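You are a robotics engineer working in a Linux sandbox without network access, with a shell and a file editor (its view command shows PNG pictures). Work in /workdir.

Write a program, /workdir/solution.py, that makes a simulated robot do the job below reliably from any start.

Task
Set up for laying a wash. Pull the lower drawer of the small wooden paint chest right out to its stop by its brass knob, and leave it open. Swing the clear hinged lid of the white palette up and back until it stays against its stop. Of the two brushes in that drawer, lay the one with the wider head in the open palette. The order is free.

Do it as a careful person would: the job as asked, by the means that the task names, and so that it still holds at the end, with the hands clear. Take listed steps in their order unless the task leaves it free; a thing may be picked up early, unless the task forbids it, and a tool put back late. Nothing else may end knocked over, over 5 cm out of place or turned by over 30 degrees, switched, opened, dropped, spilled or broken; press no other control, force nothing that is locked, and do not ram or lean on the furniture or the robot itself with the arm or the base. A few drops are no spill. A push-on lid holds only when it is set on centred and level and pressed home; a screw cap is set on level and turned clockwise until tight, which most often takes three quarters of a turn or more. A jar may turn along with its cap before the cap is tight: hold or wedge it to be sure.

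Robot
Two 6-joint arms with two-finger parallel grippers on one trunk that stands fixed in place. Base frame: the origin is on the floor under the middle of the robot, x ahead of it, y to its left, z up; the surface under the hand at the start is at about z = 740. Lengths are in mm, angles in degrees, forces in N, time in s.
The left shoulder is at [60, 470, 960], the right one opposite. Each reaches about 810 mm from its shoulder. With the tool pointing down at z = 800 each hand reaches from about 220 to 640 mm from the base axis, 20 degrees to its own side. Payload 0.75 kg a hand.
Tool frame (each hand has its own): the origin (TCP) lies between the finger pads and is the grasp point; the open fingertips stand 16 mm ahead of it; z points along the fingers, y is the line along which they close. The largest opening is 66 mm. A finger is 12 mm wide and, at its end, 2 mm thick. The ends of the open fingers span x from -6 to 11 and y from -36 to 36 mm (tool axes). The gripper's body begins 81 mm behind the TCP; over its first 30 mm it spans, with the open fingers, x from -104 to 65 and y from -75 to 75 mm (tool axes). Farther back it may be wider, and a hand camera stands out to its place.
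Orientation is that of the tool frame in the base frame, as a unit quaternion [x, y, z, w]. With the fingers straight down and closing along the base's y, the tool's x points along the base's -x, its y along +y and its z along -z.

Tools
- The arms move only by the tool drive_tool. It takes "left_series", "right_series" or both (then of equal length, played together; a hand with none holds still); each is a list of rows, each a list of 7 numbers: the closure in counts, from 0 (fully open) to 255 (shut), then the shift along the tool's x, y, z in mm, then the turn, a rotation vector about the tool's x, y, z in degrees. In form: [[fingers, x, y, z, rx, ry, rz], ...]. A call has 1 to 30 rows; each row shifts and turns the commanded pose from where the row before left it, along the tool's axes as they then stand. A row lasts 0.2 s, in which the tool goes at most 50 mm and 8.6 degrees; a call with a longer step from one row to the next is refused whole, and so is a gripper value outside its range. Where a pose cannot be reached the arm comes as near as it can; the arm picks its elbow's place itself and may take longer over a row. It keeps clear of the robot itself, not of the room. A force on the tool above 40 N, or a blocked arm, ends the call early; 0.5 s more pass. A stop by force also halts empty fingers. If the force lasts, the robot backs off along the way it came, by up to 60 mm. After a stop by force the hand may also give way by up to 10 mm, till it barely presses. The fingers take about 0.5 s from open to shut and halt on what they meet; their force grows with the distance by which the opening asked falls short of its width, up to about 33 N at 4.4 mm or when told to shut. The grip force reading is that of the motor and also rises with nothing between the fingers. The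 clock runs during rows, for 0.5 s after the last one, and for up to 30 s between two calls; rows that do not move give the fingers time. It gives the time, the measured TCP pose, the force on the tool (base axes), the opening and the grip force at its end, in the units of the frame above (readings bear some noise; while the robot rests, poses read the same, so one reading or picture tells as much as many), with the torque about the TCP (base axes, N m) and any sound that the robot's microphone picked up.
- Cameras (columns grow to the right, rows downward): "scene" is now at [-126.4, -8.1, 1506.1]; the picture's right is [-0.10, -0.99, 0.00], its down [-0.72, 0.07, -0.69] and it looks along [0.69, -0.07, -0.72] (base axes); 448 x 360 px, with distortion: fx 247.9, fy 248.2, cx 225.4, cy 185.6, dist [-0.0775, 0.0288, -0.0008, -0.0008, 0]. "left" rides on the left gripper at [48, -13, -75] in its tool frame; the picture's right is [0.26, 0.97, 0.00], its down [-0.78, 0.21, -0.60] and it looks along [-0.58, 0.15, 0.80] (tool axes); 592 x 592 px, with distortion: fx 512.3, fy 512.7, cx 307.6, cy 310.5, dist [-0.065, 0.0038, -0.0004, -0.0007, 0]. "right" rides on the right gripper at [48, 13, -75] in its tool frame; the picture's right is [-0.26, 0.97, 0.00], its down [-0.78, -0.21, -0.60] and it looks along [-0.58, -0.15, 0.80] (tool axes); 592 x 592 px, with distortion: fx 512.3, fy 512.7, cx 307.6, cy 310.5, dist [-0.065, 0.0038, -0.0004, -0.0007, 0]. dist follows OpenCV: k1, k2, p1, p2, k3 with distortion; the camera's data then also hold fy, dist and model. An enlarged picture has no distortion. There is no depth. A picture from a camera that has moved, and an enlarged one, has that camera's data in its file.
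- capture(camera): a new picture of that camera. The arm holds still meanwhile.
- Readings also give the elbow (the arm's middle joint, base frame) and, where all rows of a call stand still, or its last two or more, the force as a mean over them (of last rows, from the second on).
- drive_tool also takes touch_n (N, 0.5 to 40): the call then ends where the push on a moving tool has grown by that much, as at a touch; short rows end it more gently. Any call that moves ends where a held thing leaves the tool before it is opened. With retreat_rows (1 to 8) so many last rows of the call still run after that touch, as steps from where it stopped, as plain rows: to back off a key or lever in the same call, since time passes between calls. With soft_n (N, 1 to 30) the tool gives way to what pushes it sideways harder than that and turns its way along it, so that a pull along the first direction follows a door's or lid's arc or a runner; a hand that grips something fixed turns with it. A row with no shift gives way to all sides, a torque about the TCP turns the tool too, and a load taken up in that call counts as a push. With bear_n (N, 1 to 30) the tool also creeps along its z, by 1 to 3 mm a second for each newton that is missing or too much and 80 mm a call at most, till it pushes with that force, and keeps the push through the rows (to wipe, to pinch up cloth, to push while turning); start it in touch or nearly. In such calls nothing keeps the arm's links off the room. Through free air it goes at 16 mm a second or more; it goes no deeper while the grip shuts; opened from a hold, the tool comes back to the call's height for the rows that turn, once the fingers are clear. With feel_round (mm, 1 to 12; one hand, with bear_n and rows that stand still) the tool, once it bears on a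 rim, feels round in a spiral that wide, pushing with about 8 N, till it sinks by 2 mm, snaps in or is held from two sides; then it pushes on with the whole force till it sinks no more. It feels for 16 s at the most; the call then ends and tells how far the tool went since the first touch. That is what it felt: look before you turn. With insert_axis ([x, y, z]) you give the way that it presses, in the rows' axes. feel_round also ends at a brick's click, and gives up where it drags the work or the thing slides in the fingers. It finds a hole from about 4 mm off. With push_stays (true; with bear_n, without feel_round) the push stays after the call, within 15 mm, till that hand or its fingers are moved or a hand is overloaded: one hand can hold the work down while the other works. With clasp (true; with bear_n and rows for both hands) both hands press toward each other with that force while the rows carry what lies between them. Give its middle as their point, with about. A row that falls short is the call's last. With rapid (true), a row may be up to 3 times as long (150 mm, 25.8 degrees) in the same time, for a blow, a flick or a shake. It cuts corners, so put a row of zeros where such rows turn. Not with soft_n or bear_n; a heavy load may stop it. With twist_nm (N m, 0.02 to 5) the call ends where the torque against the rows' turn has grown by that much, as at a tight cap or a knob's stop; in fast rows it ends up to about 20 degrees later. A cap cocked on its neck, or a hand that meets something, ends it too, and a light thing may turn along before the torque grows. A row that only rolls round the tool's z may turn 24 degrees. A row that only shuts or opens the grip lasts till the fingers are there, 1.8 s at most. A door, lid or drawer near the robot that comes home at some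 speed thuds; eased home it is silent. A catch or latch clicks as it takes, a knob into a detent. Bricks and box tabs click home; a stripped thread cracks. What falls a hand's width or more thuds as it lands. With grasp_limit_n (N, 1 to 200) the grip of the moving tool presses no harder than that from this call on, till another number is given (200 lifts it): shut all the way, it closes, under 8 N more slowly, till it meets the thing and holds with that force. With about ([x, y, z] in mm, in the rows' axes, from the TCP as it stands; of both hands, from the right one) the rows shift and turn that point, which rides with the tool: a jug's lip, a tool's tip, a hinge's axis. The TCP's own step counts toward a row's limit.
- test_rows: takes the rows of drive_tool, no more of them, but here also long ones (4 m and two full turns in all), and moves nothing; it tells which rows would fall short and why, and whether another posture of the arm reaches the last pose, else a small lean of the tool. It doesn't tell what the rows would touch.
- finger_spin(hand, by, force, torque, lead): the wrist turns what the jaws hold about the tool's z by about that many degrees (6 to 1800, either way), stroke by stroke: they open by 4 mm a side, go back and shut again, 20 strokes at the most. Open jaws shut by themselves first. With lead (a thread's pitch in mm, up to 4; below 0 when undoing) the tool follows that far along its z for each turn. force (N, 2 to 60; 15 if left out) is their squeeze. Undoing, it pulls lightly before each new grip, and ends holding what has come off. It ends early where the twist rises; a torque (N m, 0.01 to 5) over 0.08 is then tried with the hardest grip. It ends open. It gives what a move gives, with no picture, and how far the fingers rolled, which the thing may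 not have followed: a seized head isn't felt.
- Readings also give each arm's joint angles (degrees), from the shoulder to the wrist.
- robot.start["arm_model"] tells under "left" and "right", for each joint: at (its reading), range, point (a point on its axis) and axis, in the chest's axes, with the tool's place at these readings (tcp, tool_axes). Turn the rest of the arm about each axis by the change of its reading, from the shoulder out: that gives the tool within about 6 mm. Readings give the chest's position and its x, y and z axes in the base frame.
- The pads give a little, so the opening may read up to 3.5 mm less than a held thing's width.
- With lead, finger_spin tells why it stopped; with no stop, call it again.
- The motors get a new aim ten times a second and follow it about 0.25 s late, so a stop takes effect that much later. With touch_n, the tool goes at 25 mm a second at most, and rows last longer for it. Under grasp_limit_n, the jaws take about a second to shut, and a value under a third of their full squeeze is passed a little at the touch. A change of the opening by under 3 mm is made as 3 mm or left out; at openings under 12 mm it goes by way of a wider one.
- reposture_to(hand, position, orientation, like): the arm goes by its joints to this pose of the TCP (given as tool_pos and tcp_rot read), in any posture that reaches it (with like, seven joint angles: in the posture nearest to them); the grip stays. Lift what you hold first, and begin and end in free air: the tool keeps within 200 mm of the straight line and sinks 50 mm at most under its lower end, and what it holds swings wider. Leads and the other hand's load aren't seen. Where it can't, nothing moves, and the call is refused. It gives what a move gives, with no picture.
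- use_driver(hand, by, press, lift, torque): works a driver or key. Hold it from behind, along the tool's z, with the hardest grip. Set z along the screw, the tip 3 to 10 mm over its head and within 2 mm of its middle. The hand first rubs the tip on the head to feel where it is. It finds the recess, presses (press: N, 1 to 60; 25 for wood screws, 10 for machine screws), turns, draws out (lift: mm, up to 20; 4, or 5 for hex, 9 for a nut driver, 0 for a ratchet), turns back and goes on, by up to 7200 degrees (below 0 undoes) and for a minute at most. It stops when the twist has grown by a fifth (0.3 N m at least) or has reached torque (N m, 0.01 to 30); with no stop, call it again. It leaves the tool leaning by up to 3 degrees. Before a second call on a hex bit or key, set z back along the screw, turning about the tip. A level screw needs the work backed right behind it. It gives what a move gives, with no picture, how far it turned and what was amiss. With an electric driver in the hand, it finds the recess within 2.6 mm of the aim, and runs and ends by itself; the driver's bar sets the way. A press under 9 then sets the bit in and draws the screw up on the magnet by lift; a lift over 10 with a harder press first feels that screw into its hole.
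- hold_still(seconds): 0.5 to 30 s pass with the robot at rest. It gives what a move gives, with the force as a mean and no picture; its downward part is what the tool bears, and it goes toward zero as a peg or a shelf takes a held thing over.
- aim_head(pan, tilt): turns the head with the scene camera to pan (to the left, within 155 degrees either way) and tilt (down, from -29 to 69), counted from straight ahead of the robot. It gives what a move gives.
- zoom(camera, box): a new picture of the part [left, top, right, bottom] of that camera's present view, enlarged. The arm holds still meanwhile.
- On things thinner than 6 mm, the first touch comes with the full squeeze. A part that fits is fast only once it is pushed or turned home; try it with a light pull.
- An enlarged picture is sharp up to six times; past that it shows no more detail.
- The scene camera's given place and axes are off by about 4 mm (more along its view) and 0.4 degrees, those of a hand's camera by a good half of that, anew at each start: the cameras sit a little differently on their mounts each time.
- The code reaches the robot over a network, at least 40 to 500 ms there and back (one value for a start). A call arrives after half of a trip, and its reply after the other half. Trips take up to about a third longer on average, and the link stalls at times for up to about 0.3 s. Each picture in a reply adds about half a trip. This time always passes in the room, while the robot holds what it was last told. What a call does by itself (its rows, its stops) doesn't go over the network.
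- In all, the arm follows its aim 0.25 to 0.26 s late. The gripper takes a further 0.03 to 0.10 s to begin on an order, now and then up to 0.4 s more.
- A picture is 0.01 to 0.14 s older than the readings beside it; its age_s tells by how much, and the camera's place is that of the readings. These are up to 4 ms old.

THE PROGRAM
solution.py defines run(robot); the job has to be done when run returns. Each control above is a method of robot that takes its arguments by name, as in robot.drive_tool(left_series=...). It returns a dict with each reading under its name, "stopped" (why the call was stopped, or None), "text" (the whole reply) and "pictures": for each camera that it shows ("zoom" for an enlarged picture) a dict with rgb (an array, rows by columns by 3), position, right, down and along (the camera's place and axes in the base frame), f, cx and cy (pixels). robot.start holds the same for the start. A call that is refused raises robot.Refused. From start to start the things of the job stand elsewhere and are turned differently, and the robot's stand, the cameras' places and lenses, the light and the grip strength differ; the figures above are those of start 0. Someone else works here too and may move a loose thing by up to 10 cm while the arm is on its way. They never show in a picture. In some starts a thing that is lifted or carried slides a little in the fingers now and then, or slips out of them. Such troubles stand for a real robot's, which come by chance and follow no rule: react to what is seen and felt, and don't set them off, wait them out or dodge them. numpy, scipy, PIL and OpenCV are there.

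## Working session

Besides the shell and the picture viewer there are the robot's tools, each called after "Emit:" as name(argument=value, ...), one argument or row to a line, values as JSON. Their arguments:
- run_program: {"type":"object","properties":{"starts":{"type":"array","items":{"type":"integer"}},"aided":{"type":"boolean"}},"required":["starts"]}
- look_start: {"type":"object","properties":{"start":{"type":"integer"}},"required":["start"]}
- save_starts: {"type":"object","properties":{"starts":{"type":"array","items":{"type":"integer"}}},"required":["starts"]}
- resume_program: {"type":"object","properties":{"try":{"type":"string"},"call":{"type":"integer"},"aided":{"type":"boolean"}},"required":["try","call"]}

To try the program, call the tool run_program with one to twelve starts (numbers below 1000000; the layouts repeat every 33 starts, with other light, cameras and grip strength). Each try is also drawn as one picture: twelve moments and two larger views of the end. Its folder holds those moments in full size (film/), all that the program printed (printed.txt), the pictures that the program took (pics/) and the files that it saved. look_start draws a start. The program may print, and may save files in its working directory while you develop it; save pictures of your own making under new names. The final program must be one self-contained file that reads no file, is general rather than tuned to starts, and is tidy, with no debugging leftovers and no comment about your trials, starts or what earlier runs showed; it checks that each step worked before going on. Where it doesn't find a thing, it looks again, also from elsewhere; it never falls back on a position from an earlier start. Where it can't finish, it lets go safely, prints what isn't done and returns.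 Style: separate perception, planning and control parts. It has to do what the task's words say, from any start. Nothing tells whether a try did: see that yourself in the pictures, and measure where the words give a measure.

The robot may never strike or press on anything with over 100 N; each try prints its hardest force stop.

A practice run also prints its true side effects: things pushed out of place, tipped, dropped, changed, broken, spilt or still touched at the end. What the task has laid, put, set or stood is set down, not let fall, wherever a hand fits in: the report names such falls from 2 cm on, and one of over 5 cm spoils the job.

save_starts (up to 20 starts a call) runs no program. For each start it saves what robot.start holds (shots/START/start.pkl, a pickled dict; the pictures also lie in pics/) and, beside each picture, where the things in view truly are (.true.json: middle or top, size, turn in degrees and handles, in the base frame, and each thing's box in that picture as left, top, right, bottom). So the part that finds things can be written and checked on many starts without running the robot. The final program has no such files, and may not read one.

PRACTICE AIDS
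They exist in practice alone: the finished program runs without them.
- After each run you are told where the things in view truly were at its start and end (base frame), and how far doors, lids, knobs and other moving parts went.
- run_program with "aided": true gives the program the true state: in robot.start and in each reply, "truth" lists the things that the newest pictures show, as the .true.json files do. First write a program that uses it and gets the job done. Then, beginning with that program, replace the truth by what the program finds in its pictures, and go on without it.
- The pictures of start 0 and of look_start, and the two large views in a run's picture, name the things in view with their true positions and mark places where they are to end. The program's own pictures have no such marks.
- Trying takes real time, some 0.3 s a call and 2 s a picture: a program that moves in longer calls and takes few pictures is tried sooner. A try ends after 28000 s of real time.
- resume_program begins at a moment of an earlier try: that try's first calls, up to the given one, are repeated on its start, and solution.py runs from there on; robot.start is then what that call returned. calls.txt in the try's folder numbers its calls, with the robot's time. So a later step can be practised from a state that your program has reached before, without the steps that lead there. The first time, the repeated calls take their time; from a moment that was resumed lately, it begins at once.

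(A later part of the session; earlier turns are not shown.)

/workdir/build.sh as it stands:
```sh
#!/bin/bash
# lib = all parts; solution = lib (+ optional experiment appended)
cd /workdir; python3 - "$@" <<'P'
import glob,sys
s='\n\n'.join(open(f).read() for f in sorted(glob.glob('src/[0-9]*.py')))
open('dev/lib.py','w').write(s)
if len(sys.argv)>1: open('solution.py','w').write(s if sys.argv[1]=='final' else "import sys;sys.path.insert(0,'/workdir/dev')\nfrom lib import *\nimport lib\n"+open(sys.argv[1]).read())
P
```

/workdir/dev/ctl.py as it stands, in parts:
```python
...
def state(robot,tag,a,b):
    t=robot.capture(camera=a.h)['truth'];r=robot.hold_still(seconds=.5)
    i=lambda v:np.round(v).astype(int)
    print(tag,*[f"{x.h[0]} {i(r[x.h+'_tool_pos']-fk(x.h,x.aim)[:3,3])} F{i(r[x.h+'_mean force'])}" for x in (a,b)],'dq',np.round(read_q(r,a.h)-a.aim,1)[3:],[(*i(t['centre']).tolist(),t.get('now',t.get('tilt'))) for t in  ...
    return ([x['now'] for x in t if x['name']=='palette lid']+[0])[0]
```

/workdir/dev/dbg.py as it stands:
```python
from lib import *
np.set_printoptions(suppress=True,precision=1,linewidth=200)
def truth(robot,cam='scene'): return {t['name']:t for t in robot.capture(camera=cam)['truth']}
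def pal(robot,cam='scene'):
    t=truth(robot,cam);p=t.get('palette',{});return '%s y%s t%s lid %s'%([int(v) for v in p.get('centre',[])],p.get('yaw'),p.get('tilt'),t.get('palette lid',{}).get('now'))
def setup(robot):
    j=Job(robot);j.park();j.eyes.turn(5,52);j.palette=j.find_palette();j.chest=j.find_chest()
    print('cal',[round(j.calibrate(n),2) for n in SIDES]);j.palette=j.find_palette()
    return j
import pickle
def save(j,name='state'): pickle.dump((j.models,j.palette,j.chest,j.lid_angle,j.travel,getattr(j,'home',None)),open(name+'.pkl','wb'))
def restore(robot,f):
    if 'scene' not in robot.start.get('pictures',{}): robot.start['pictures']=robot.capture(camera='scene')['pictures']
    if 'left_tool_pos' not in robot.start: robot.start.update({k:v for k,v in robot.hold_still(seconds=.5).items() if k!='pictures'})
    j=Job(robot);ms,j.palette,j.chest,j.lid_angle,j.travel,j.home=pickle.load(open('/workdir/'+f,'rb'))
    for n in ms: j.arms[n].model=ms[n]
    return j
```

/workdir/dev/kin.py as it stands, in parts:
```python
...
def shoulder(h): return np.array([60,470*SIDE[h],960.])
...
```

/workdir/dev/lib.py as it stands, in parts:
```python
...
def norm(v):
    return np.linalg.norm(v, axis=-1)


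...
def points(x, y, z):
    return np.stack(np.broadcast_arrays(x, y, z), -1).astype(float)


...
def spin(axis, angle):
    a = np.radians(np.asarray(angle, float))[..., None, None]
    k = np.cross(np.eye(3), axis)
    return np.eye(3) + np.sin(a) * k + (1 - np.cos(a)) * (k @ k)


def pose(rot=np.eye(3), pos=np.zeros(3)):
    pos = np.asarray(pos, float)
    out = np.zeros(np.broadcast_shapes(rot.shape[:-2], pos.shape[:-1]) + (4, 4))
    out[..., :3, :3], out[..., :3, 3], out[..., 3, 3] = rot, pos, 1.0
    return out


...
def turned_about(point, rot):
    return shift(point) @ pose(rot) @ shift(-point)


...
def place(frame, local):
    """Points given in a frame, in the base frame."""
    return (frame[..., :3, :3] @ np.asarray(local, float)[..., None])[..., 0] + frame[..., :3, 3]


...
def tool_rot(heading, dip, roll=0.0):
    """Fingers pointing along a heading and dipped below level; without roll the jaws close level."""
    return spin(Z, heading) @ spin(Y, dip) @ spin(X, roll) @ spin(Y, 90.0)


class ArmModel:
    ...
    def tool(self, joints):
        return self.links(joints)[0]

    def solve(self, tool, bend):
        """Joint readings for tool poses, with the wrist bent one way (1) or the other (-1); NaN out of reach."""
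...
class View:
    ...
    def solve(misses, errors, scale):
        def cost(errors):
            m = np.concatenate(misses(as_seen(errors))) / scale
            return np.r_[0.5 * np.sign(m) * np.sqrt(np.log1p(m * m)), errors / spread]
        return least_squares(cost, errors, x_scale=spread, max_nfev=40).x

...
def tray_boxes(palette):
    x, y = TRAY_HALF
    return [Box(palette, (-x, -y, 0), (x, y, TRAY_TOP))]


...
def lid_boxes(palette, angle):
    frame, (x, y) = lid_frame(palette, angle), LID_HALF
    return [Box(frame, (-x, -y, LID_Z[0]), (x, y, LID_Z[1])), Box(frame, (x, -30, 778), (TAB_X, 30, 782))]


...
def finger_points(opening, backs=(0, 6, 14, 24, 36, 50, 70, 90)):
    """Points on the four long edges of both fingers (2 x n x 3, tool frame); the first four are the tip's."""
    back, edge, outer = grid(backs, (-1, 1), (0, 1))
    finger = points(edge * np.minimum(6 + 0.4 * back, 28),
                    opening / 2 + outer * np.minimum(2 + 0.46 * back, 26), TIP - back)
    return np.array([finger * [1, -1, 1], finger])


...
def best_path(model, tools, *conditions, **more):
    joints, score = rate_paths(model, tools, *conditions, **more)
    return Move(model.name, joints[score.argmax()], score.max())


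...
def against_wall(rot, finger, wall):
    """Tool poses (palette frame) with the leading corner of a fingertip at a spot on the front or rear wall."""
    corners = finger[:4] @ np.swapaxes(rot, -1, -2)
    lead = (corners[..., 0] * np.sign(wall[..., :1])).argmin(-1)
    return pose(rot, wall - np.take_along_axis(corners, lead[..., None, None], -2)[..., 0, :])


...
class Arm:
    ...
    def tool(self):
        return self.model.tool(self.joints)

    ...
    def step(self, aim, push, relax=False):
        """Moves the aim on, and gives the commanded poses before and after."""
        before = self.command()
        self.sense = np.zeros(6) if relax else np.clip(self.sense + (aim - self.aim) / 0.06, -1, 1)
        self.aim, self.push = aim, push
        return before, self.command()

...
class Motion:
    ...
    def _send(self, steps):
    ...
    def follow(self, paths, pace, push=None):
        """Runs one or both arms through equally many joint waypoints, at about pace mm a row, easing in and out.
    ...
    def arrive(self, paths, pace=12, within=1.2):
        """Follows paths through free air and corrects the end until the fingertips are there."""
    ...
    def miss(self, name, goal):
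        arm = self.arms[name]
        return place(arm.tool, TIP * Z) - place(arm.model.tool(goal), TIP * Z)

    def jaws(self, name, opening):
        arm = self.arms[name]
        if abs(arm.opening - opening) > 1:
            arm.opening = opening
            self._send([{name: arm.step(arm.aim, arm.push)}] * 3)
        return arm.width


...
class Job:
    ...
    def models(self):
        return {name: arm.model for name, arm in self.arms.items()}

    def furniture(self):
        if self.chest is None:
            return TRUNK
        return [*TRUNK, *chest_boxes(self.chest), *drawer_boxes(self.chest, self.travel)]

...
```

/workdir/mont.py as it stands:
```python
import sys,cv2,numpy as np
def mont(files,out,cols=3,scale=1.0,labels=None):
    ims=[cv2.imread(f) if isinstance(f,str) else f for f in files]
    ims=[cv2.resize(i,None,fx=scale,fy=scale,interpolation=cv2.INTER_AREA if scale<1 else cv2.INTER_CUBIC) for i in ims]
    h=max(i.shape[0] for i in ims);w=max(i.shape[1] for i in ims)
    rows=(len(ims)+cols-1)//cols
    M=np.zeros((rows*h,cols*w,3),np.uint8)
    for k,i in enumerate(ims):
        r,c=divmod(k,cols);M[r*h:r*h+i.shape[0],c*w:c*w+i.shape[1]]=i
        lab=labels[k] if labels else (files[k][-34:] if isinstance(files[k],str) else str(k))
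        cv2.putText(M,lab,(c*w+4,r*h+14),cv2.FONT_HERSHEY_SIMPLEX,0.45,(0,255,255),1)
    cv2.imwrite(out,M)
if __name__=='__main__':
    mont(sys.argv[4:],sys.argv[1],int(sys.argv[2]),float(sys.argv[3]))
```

Emit:
resume_program(
  try="runs/027_start17",
  call=65,
  aided=true,
)

```text
start 17: the program ran to its end; ended at 299 s after 42 calls; force stops 0; side effects: palette was pushed out of place; palette is still touched; lower drawer was not taken as far as it goes; picture: runs/029_start17/film.png
truly, at the start (base frame, mm): lower paint drawer middle [784.0, -341.0, 769.0], slid to 0.0 (shut 0.0, open 155.0); palette lid middle [380.0, 41.0, 784.0], turned to -0.0 degrees (shut 0.0, open 109.0); palette middle [380.0, 44.0, 756.0], turned -93.0 degrees
truly, at the end (base frame, mm): lower paint drawer middle [784.0, -341.0, 769.0], slid to 0.0 (shut 0.0, open 155.0); palette lid middle [383.0, 50.0, 803.0], turned to -0.0 degrees (shut 0.0, open 109.0); palette middle [383.0, 48.0, 775.0], turned -93.0 degrees
truly, parts that move: lower paint drawer slides from 0 (shut) to 155 (open) mm: 0 at the start, 0 to 0 on the way, 0 at the end; palette lid turns from 0 (shut) to 109 (open) degrees: -0 at the start, -0 to -0 on the way, -0 at the end; upper paint drawer slides from 0 (shut) to 155 (open) mm: 0 at the start, 0 to 0 on the way, 0 at the end
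22.25668286224668 22.481792318648875 [[ 32.4  25.9 134.8 -53.8 -67.6 -72.2]
 [ 35.6  41.5 128.1 -47.9 -71.6 -80.5]
 [ 39.   42.2 124.6 -45.1 -69.2 -78.7]
 [ 38.3  43.9 124.7 -44.6 -75.3 -80.3]
 [ 38.   45.1 124.5 -44.3 -79.3 -81.1]
 [ 37.8  46.4 124.1 -43.9 -83.2 -81.8]
 [ 37.7  47.8 123.5 -43.5 -86.9 -82.5]
 [ 37.8  49.2 122.8 -43.1 -90.6 -83. ]
 [ 37.9  50.5 121.9 -42.7 -94.2 -83.3]]
off (25, 767, 0) [-0.5  0.1 -0.4] [-19.2  -0.2   0.3] [4, 1] [380, 44, 756] y-93.0 t0 lid -0.0
3 (0, 767, 0) [-0.6 -0.2  1.6] [ 0.9 -0.9 -0.1] [16, 11] [380, 44, 756] y-93.0 t0 lid -0.0
4 (0, 775, 0) [-1.   0.5  3.3] [ 1.   0.2 -0.8] [8, 12] [381, 44, 760] y-93.0 t2 lid -0.0
18 (0, 775, 0) [-0.6  0.9  2.7] [ 1.1  0.5 -0.9] [22, 23] [381, 44, 760] y-93.0 t2 lid -0.0
4 (0, 775, 1.5) [-1.2  1.   2.4] [ 0.2  1.5 -1.4] [13, 6] [381, 45, 763] y-93.0 t3 lid -0.0
18 (0, 775, 1.5) [-1.3  1.4  3.7] [-0.1  0.6 -2.2] [30, 22] [382, 45, 763] y-93.0 t4 lid -0.0
4 (0, 775, 3) [-1.2  2.7  3.2] [-0.3  0.9 -2.3] [10, 8] [382, 46, 766] y-93.0 t5 lid -0.0
18 (0, 775, 3) [-1.4  1.2  4.1] [-0.3  0.6 -2.5] [25, 23] [381, 46, 766] y-93.0 t5 lid -0.0
4 (0, 775, 4.5) [-0.5  2.4  3.7] [-0.2  0.9 -2.7] [13, 7] [382, 46, 769] y-93.0 t7 lid -0.0
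18 (0, 775, 4.5) [-0.7  2.6  4.1] [-0.2  1.2 -2.7] [25, 22] [383, 46, 769] y-93.0 t7 lid -0.0
4 (0, 775, 6) [-0.   2.5  3.2] [-0.2  0.6 -3.1] [17, 9] [382, 46, 771] y-93.0 t8 lid -0.0
18 (0, 775, 6) [-0.6  2.1  4. ] [-0.3  0.9 -3.6] [27, 22] [382, 46, 772] y-93.0 t8 lid -0.0
4 (0, 775, 7.5) [-0.2  2.2  3.2] [-0.6  1.1 -3.7] [15, 6] [382, 47, 774] y-93.0 t10 lid -0.0
18 (0, 775, 7.5) [-0.7  2.2  5.5] [-0.8  0.9 -3.9] [29, 21] [383, 48, 775] y-93.0 t10 lid -0.0
```

```bash
cd /workdir && python3 mont.py v/m.png 3 0.9 $(ls runs/029_start17/pics/*right.png | sed -n '1p;2p;3p;4p;10p;19p')
```

```text
(no output)
```

View /workdir/v/m.png

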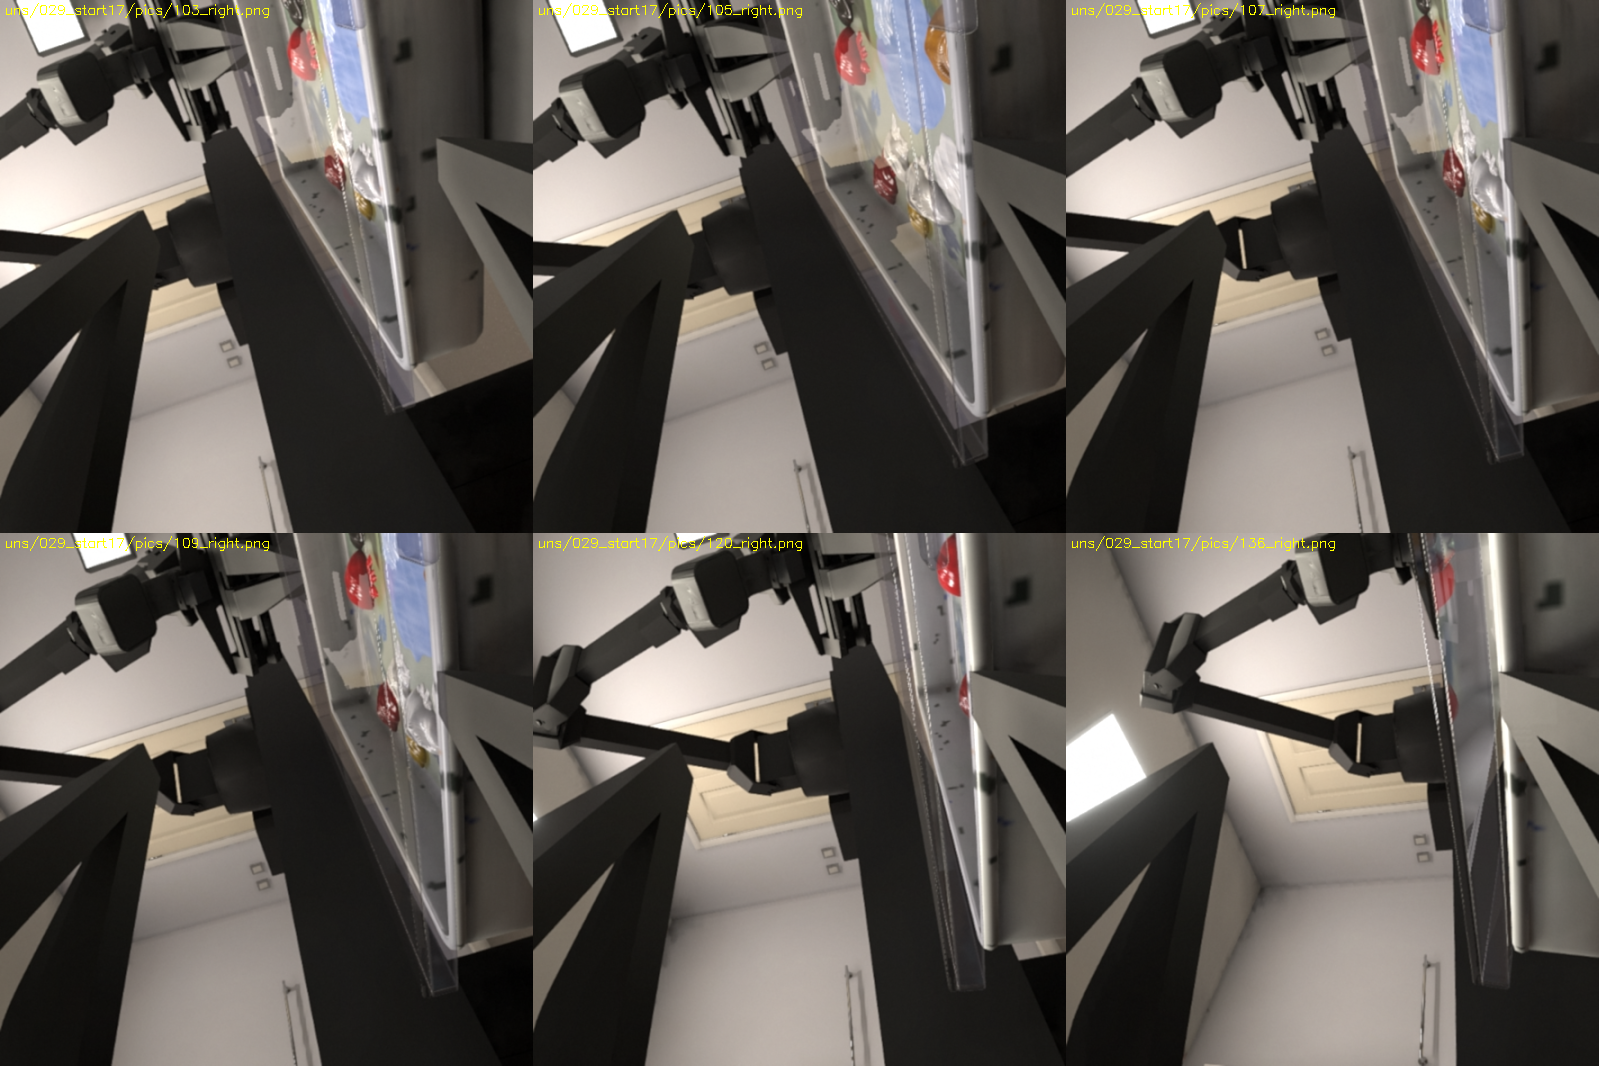

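```bash
cd /workdir
sed -n 64,82p runs/029_start17/calls.txt; python3 - <<'E'
from PIL import Image
fs=['105','107','120','136']
im=Image.new('RGB',(1600,500))
for i,f in enumerate(fs):
    im.paste(Image.open(f'/workdir/runs/029_start17/pics/{f}_right.png').crop((440,120,540,245)).resize((400,500),Image.LANCZOS),(400*i,0))
im.save('/workdir/v/m.png')
E
```

```text
64 224.0 s capture
65 224.8 s zoom
66 224.9 s capture
67 229.8 s drive_tool
68 235.3 s drive_tool
69 236.9 s drive_tool
70 240.5 s drive_tool
71 244.1 s drive_tool
72 248.4 s drive_tool
73 253.6 s drive_tool
74 256.0 s drive_tool
75 256.0 s capture
76 260.1 s drive_tool
77 260.1 s capture
78 263.9 s drive_tool
79 264.0 s capture
80 266.6 s drive_tool
81 266.6 s capture
82 266.7 s capture
```

View /workdir/v/m.png

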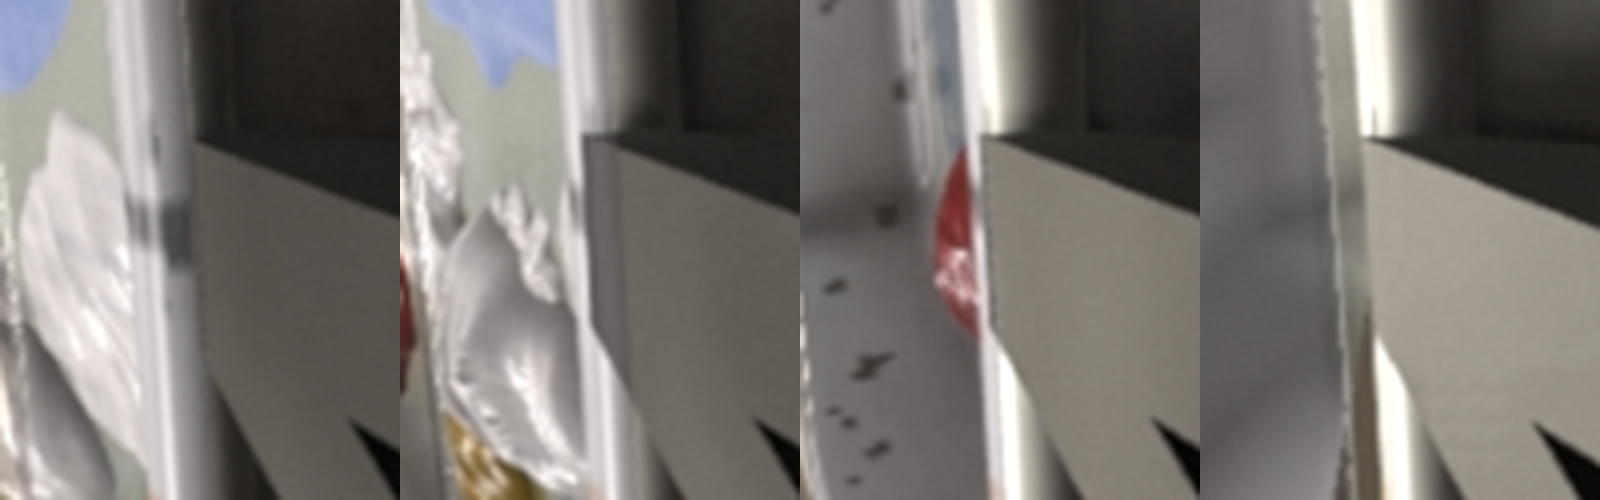

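```bash
cd /workdir && cat > dev/e_wedge2.py <<'E'
from dbg import *
def run(robot):
    j=restore(robot,'runs/027_start17/state.pkl');m=j.motion
    R=j.palette[:3,:3];out=R[:,0];Y0=-62;A=j.arms['right'];B=j.arms['left']
    roll=max((90,-90),key=lambda r:(R@tool_rot(180,10,r))[:,0]@A.tool[:3,0])
    def qa(x,z,th=0):
        p=place(turned_about(points(-107,0,740),spin(Y,-th)),points(107+x,Y0,z))
        dip=np.degrees(np.arcsin(max((788-p[2])/97,-.2)))
        rot=tool_rot(180,dip,roll);s=-np.sign(rot[2,1])
        return A.model.solve(j.palette@pose(rot,p-rot@[0,33*s,16]),-1)
    qb=lambda x:B.model.solve(j.palette@against_wall(tool_rot(0,32),finger_points(0)[1],points(-107-x,Y0,758)),np.sign(B.joints[4]))
    def go(a,N,up=0):
        m.follow({'right':qa(*a),'left':qb(0)},5,{'right':-out*N+Z*up,'left':out*N})
        print(N,a,m.miss('right',qa(*a))@R,m.miss('left',qb(0))@R,pal(robot,'right'))
        robot.zoom(camera='right',box=[415,110,565,260])
    m.arrive({'right':qa(12,754),'left':qb(8)})
    for N in (5,12):
        go((0,754),N);go((0,762),N,2);go((0,754),0);m.arrive({'right':qa(12,754)})
    m.arrive({'right':qa(3,764)})
    go((3,775,2),0,3);go((3,775,6),0,3);go((0,775,6),2,3);go((0,775,6),10,3);go((0,775,6),22,3)
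E
./build.sh dev/e_wedge2.py
```

```text
(no output)
```

Emit:
resume_program(
  try="runs/029_start17",
  call=74,
  aided=true,
)

```text
start 17: the program ran to its end; ended at 315 s after 41 calls; force stops 0; side effects: palette is still touched; palette lid is still touched; lower drawer was not taken as far as it goes; picture: runs/030_start17/film.png
truly, at the start (base frame, mm): lower paint drawer middle [784.0, -341.0, 769.0], slid to 0.0 (shut 0.0, open 155.0); palette lid middle [380.0, 41.0, 784.0], turned to -0.0 degrees (shut 0.0, open 109.0); palette middle [380.0, 44.0, 756.0], turned -93.0 degrees
truly, at the end (base frame, mm): lower paint drawer middle [784.0, -341.0, 769.0], slid to 0.0 (shut 0.0, open 155.0); palette lid middle [378.0, 46.0, 797.0], turned to 0.0 degrees (shut 0.0, open 109.0); palette middle [378.0, 46.0, 769.0], turned -93.0 degrees
truly, parts that move: lower paint drawer slides from 0 (shut) to 155 (open) mm: 0 at the start, 0 to 0 on the way, 0 at the end; palette lid turns from 0 (shut) to 109 (open) degrees: -0 at the start, -0 to -0 on the way, 0 at the end; upper paint drawer slides from 0 (shut) to 155 (open) mm: 0 at the start, 0 to 0 on the way, 0 at the end
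5 (0, 754) [-0.8  2.   4.2] [ 0.5  0.  -0. ] [380, 44, 756] y-93.0 t0 lid -0.0
5 (0, 762) [-1.4  4.1  5.5] [-0.2  1.3 -0.7] [380, 45, 758] y-93.0 t1 lid -0.0
0 (0, 754) [-1.1  0.6  1.1] [-0.   1.3 -1.2] [379, 45, 756] y-94.0 t0 lid -0.0
12 (0, 754) [ 0.9 -1.5  1.4] [ 2.5  0.7 -0.8] [379, 43, 756] y-93.0 t0 lid -0.0
12 (0, 762) [-0.8  1.6  5.3] [ 0.6  2.  -1.2] [379, 44, 758] y-93.0 t1 lid -0.0
0 (0, 754) [ 0.5 -1.1  1.8] [ 0.7  1.  -1.5] [378, 44, 756] y-93.0 t0 lid -0.0
0 (3, 775, 2) [-0.6  0.   0.8] [ 0.7  1.  -2. ] [378, 43, 762] y-93.0 t3 lid 0.0
0 (3, 775, 6) [-0.3  0.   0.6] [ 0.7  1.1 -2.3] [378, 45, 769] y-93.0 t7 lid 0.0
2 (0, 775, 6) [-0.7 -0.8  0.3] [ 0.6  0.9 -2.3] [378, 45, 769] y-93.0 t7 lid 0.0
10 (0, 775, 6) [-1.2 -0.6 -0.2] [ 0.5  0.5 -3. ] [378, 45, 768] y-93.0 t6 lid 0.0
22 (0, 775, 6) [-1.9 -0.7  0.1] [ 0.5 -0.8 -3.4] [378, 46, 769] y-93.0 t7 lid 0.0
```

```bash
cd /workdir && python3 mont.py v/m.png 4 0.66 $(ls runs/030_start17/pics/*zoom.png)
```

```text
(no output)
```

View /workdir/v/m.png

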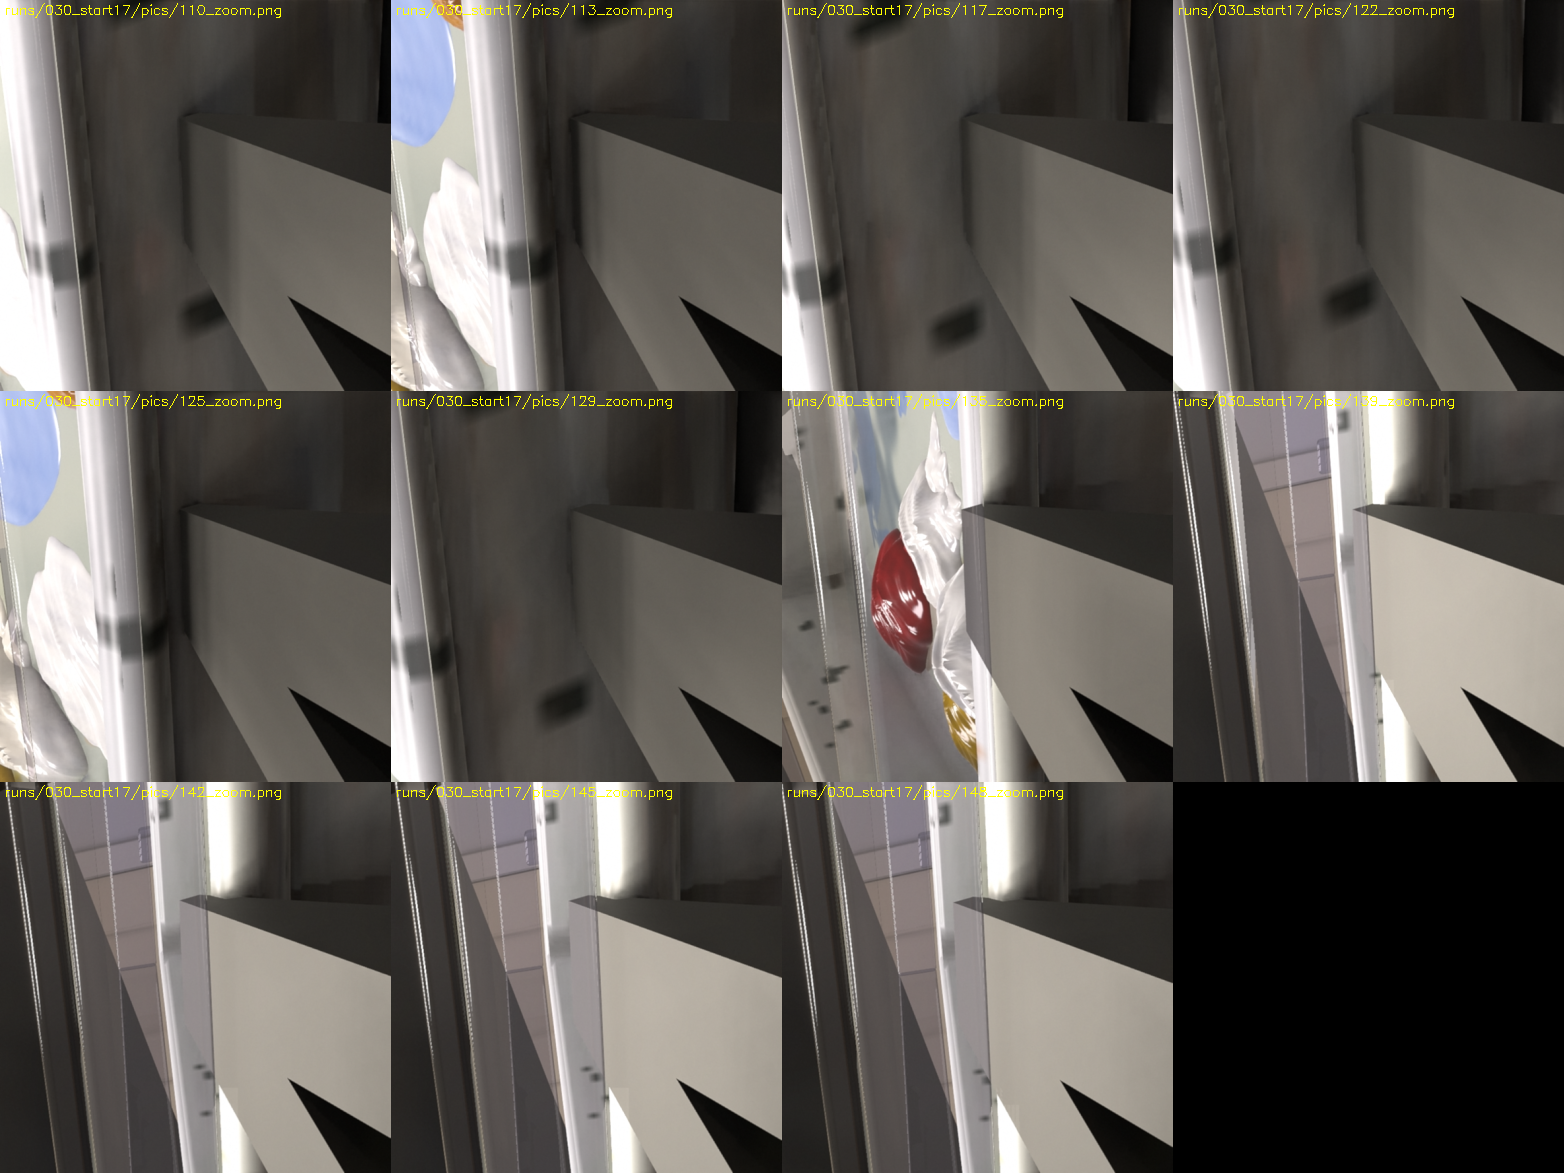

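```bash
cd /workdir
cat > dev/e_lever.py <<'E'
from dbg import *
def run(robot):
    j=restore(robot,'runs/027_start17/state.pkl');m=j.motion
    R=j.palette[:3,:3];out=R[:,0];Y0=0;A=j.arms['right'];B=j.arms['left']
    roll=max((90,-90),key=lambda r:(R@tool_rot(180,10,r))[:,0]@A.tool[:3,0])
    def qa(x,z,dip):
        rot=tool_rot(180,dip,roll);s=-np.sign(rot[2,1])
        return A.model.solve(j.palette@pose(rot,points(107+x,Y0,z)-rot@[0,33*s,16]),-1)
    qb=lambda x:B.model.solve(j.palette@against_wall(tool_rot(0,32),finger_points(0)[1],points(-107-x,Y0,762)),np.sign(B.joints[4]))
    def go(a,N,pic=True):
        m.follow({'right':qa(*a),'left':qb(0)},6,{'right':-out*N,'left':out*N})
        if pic:
            print(N,a,m.miss('right',qa(*a))@R,m.miss('left',qb(0))@R,pal(robot,'right'))
            robot.zoom(camera='right',box=[415,110,565,260])
    for z in (767,769,771):
        m.arrive({'right':qa(26,z,13),'left':qb(8)});m.arrive({'right':qa(7,z,13)},within=.7)
        go((0,z,13),4,False);go((0,z,13),24)
        for d in (26,32,38): go((0,z,d),24)
        if truth(robot,'right')['palette lid']['now']>1: break
        go((0,z,13),0,False)
E
./build.sh dev/e_lever.py
```

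```text
(no output)
```

Emit:
resume_program(
  try="runs/029_start17",
  call=74,
  aided=true,
)

```text
start 17: the program crashed; ended at 273 s after 7 calls; force stops 1, the hardest at 40 N; side effects: palette is still touched; lower drawer was not taken as far as it goes; picture: runs/031_start17/film.png
truly, at the start (base frame, mm): lower paint drawer middle [784.0, -341.0, 769.0], slid to 0.0 (shut 0.0, open 155.0); palette lid middle [380.0, 41.0, 784.0], turned to -0.0 degrees (shut 0.0, open 109.0); palette middle [380.0, 44.0, 756.0], turned -93.0 degrees
truly, at the end (base frame, mm): lower paint drawer middle [784.0, -341.0, 769.0], slid to 0.0 (shut 0.0, open 155.0); palette lid middle [380.0, 42.0, 784.0], turned to -0.0 degrees (shut 0.0, open 109.0); palette middle [381.0, 45.0, 756.0], turned -93.0 degrees; sponge middle [780.0, 270.0, 756.0]
truly, parts that move: lower paint drawer slides from 0 (shut) to 155 (open) mm: 0 at the start, 0 to 0 on the way, 0 at the end; palette lid turns from 0 (shut) to 109 (open) degrees: -0 at the start, -0 to -0 on the way, -0 at the end
Traceback (most recent call last):
  File "solution.py", line 20, in run
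    go((0,z,13),4,False);go((0,z,13),24)
                         ~~^^^^^^^^^^^^^
  File "solution.py", line 14, in go
    m.follow({'right':qa(*a),'left':qb(0)},6,{'right':-out*N,'left':out*N})
    ~~~~~~~~^^^^^^^^^^^^^^^^^^^^^^^^^^^^^^^^^^^^^^^^^^^^^^^^^^^^^^^^^^^^^^^
  File "/workdir/dev/lib.py", line 718, in follow
    self._send(steps)
    ~~~~~~~~~~^^^^^^^
  File "/workdir/dev/lib.py", line 698, in _send
    raise Trouble(reply["stopped"])
lib.Trouble: stopped in row 11 (right hand): the force on the tool passed its limit at 40 N (the readings are from after the stop); the commanded pose is now the measured one
```

```bash
cd /workdir && sed -i 's/,24)/,18)/g; s/},6,{/},4,{/' dev/e_lever.py && ./build.sh dev/e_lever.py
```

```text
(no output)
```

Emit:
resume_program(
  try="runs/029_start17",
  call=74,
  aided=true,
)

```text
start 17: the program ran to its end; ended at 439 s after 80 calls; force stops 0; side effects: palette is still touched; lower drawer was not taken as far as it goes; picture: runs/032_start17/film.png
truly, at the start (base frame, mm): lower paint drawer middle [784.0, -341.0, 769.0], slid to 0.0 (shut 0.0, open 155.0); palette lid middle [380.0, 41.0, 784.0], turned to -0.0 degrees (shut 0.0, open 109.0); palette middle [380.0, 44.0, 756.0], turned -93.0 degrees
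truly, at the end (base frame, mm): lower paint drawer middle [784.0, -341.0, 769.0], slid to 0.0 (shut 0.0, open 155.0); palette lid middle [379.0, 41.0, 784.0], turned to -0.0 degrees (shut 0.0, open 109.0); palette middle [379.0, 44.0, 756.0], turned -93.0 degrees; sponge middle [780.0, 270.0, 756.0]
truly, parts that move: lower paint drawer slides from 0 (shut) to 155 (open) mm: 0 at the start, 0 to 0 on the way, 0 at the end; palette lid turns from 0 (shut) to 109 (open) degrees: -0 at the start, -0 to 0.1 on the way, -0 at the end
18 (0, 767, 13) [-0.7 -2.2  0.3] [ 0.  -0.5  0.1] [380, 44, 756] y-93.0 t0 lid -0.0
18 (0, 767, 26) [-0.2 -6.  -8.7] [ 1.2 -0.7  0.2] [380, 43, 756] y-93.0 t0 lid -0.0
18 (0, 767, 32) [ 0.3 -5.5 -9. ] [ 1.5 -1.  -0. ] [380, 43, 756] y-93.0 t0 lid -0.0
18 (0, 767, 38) [ 0.3 -3.7 -7.6] [ 1.9 -1.3 -0.2] [380, 43, 756] y-93.0 t0 lid -0.0
18 (0, 769, 13) [-1.2 -2.4  0.3] [-0.2 -0.3  0.4] [382, 45, 756] y-93.0 t0 lid -0.0
18 (0, 769, 26) [-1.2 -1.3 -0.5] [-0.2  0.5  0.1] [383, 45, 756] y-93.0 t0 lid 0.0
18 (0, 769, 32) [-0.5 -1.9 -2.8] [ 0.2  0.6 -0.4] [382, 44, 756] y-93.0 t0 lid 0.1
18 (0, 769, 38) [ 0.1 -3.7 -5.6] [ 1.1 -0.  -0.4] [381, 43, 757] y-93.0 t0 lid 0.1
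18 (0, 771, 13) [-0.9 -0.6 -1.2] [-0.3  1.9  0.2] [380, 45, 756] y-93.0 t0 lid 0.0
18 (0, 771, 26) [-1.1  0.1 -2.7] [-0.3  1.3 -0.5] [381, 45, 756] y-93.0 t0 lid 0.0
18 (0, 771, 32) [-0.3 -1.1 -4.6] [ 0.7  0.5 -0.7] [380, 44, 756] y-93.0 t0 lid 0.1
18 (0, 771, 38) [ 0.3 -2.1 -7.7] [ 1.3 -0.1 -0.9] [379, 43, 757] y-93.0 t0 lid 0.0
```

```bash
cd /workdir && python3 mont.py v/m.png 4 0.6 $(ls runs/032_start17/pics/*zoom.png)
```

```text
(no output)
```

View /workdir/v/m.png

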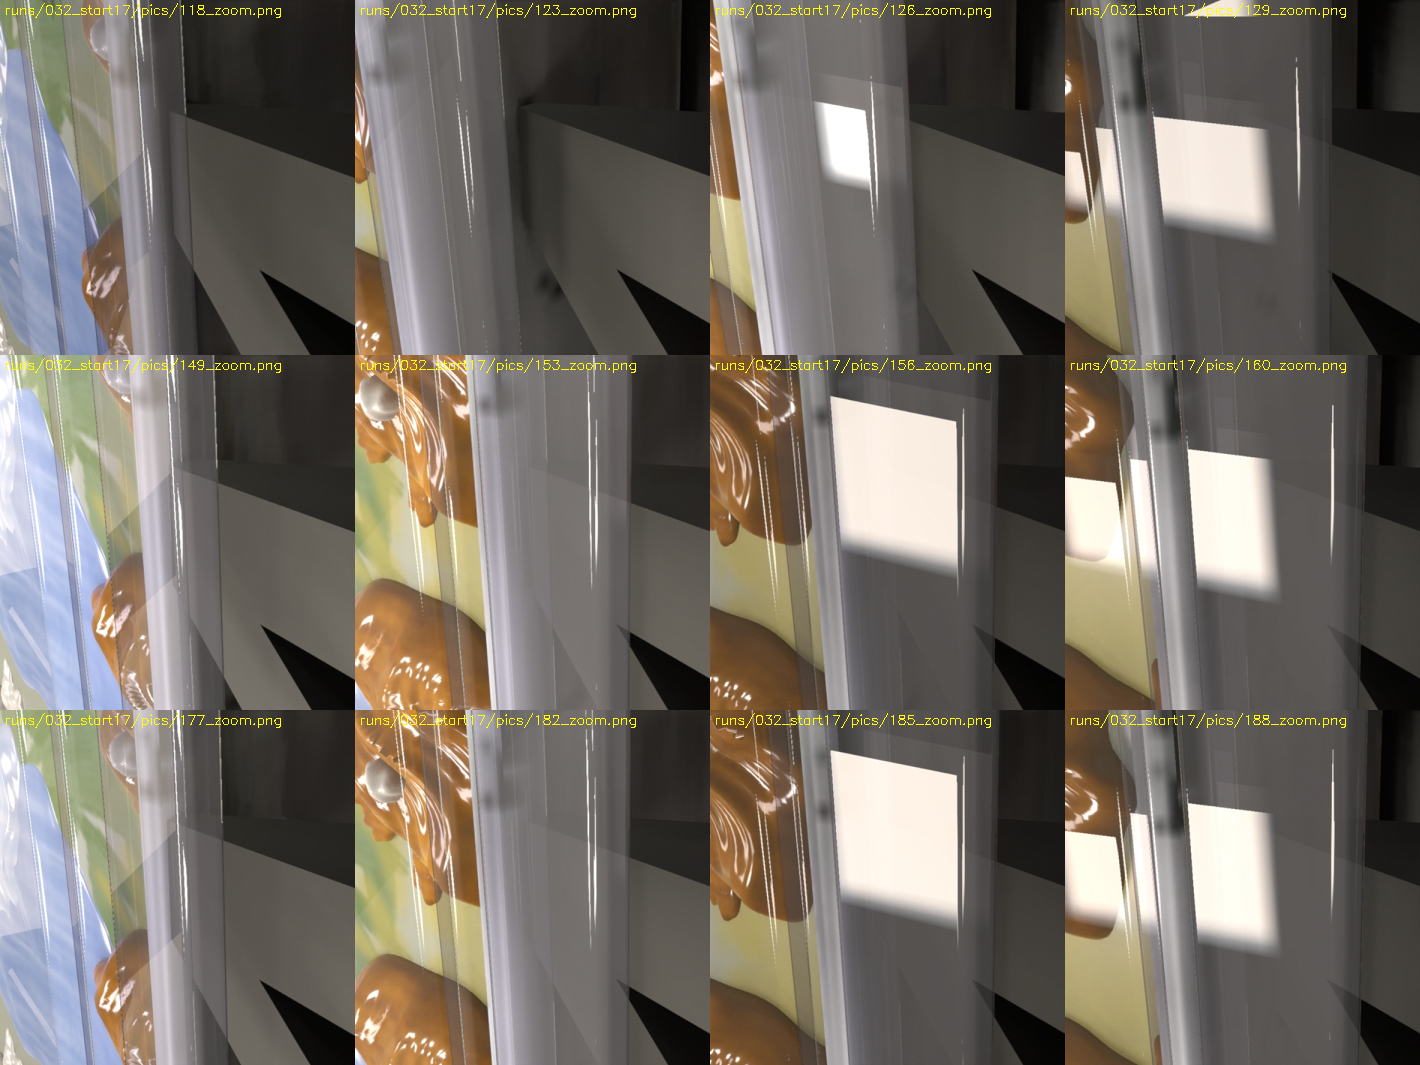

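```bash
cd /workdir && python3 mont.py v/m.png 3 0.85 runs/016_start16/pics/0{31,42,46,49,53,56}_right.png
```

```text
(no output)
```

View /workdir/v/m.png

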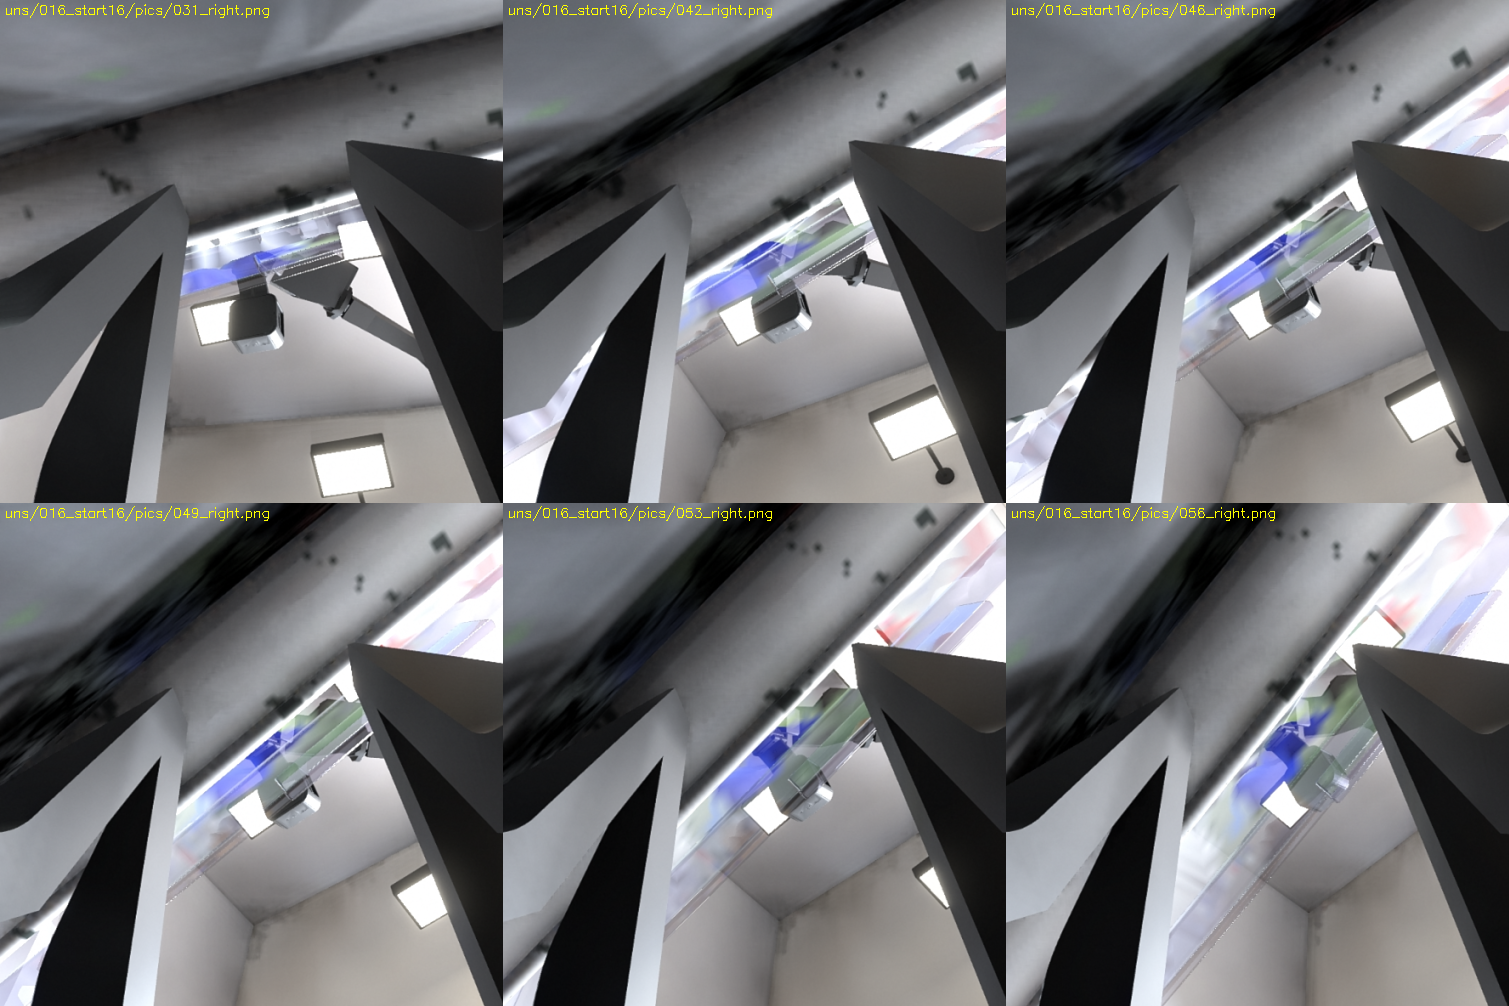

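```bash
cd /workdir && cat > dev/e_fast.py <<'E'
from dbg import *
def run(robot):
    j=setup(robot);save(j);m=j.motion
    R=j.palette[:3,:3];out=R[:,0]
    front,rear=sorted(j.models.values(),key=lambda model:-model.shoulder@out)
    work=[*tray_boxes(j.palette),*lid_boxes(j.palette,0)]
    def tw(x,z,ph,side):
        rot=spin(X,-side*ph)@tool_rot(180+side*14,30)
        return against_wall(rot,finger_points(45)[(1-side)//2],points(107+x,side*42,z))
    st=[(45,840,0),(30,760,0),(0,757,0),(0,766,0),(0,762,0),(0,762,8),(0,762,16),(0,762,24),(0,762,31)]
    a,side=max(((best_path(front,j.palette@np.array([[tw(*s,side) for s in st]]),45,j.furniture(),work),side) for side in (1,-1)),key=lambda t:t[0].score)
    b=best_path(rear,j.palette@np.array([[against_wall(tool_rot(0,30),finger_points(0)[1],points(-107-x,side*36,z)) for x,z in ((45,840),(25,762),(0,762))]]),0,j.furniture(),work)
    print(a.name,side,round(a.score),round(b.score))
    for mv,w in ((b,0),(a,45)):
        j.go(mv.name,mv.joints[0]);m.jaws(mv.name,w)
    A=j.arms[a.name]
    def show(tag,i): print(tag,st[i],m.miss(a.name,a.joints[i])@R,[int(norm(m.reply[x.name+'_contact_force'])) for x in (a,b)],pal(robot,a.name))
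    def press(i,N): m.follow({a.name:a.joints[i],b.name:b.joints[2]},4,{a.name:-out*N,b.name:out*N})
    for N in (8,16):
        m.arrive({a.name:a.joints[1],b.name:b.joints[1]})
        press(2,2);press(2,N)
        m._send([{a.name:A.step(a.joints[3],-out*N+3*Z)}]);show('fast raise %d'%N,3)
        robot.hold_still(seconds=2);show('  later',3)
        press(2,0)
    m.arrive({a.name:a.joints[1],b.name:b.joints[1]})
    press(4,2);press(4,N);show('pressed',4)
    m._send([{a.name:A.step(a.joints[i],-out*N+3*Z)} for i in (5,6,7,8)]);show('twist',8)
    robot.hold_still(seconds=2);show('  later',8)
E
./build.sh dev/e_fast.py
```

```text
(no output)
```

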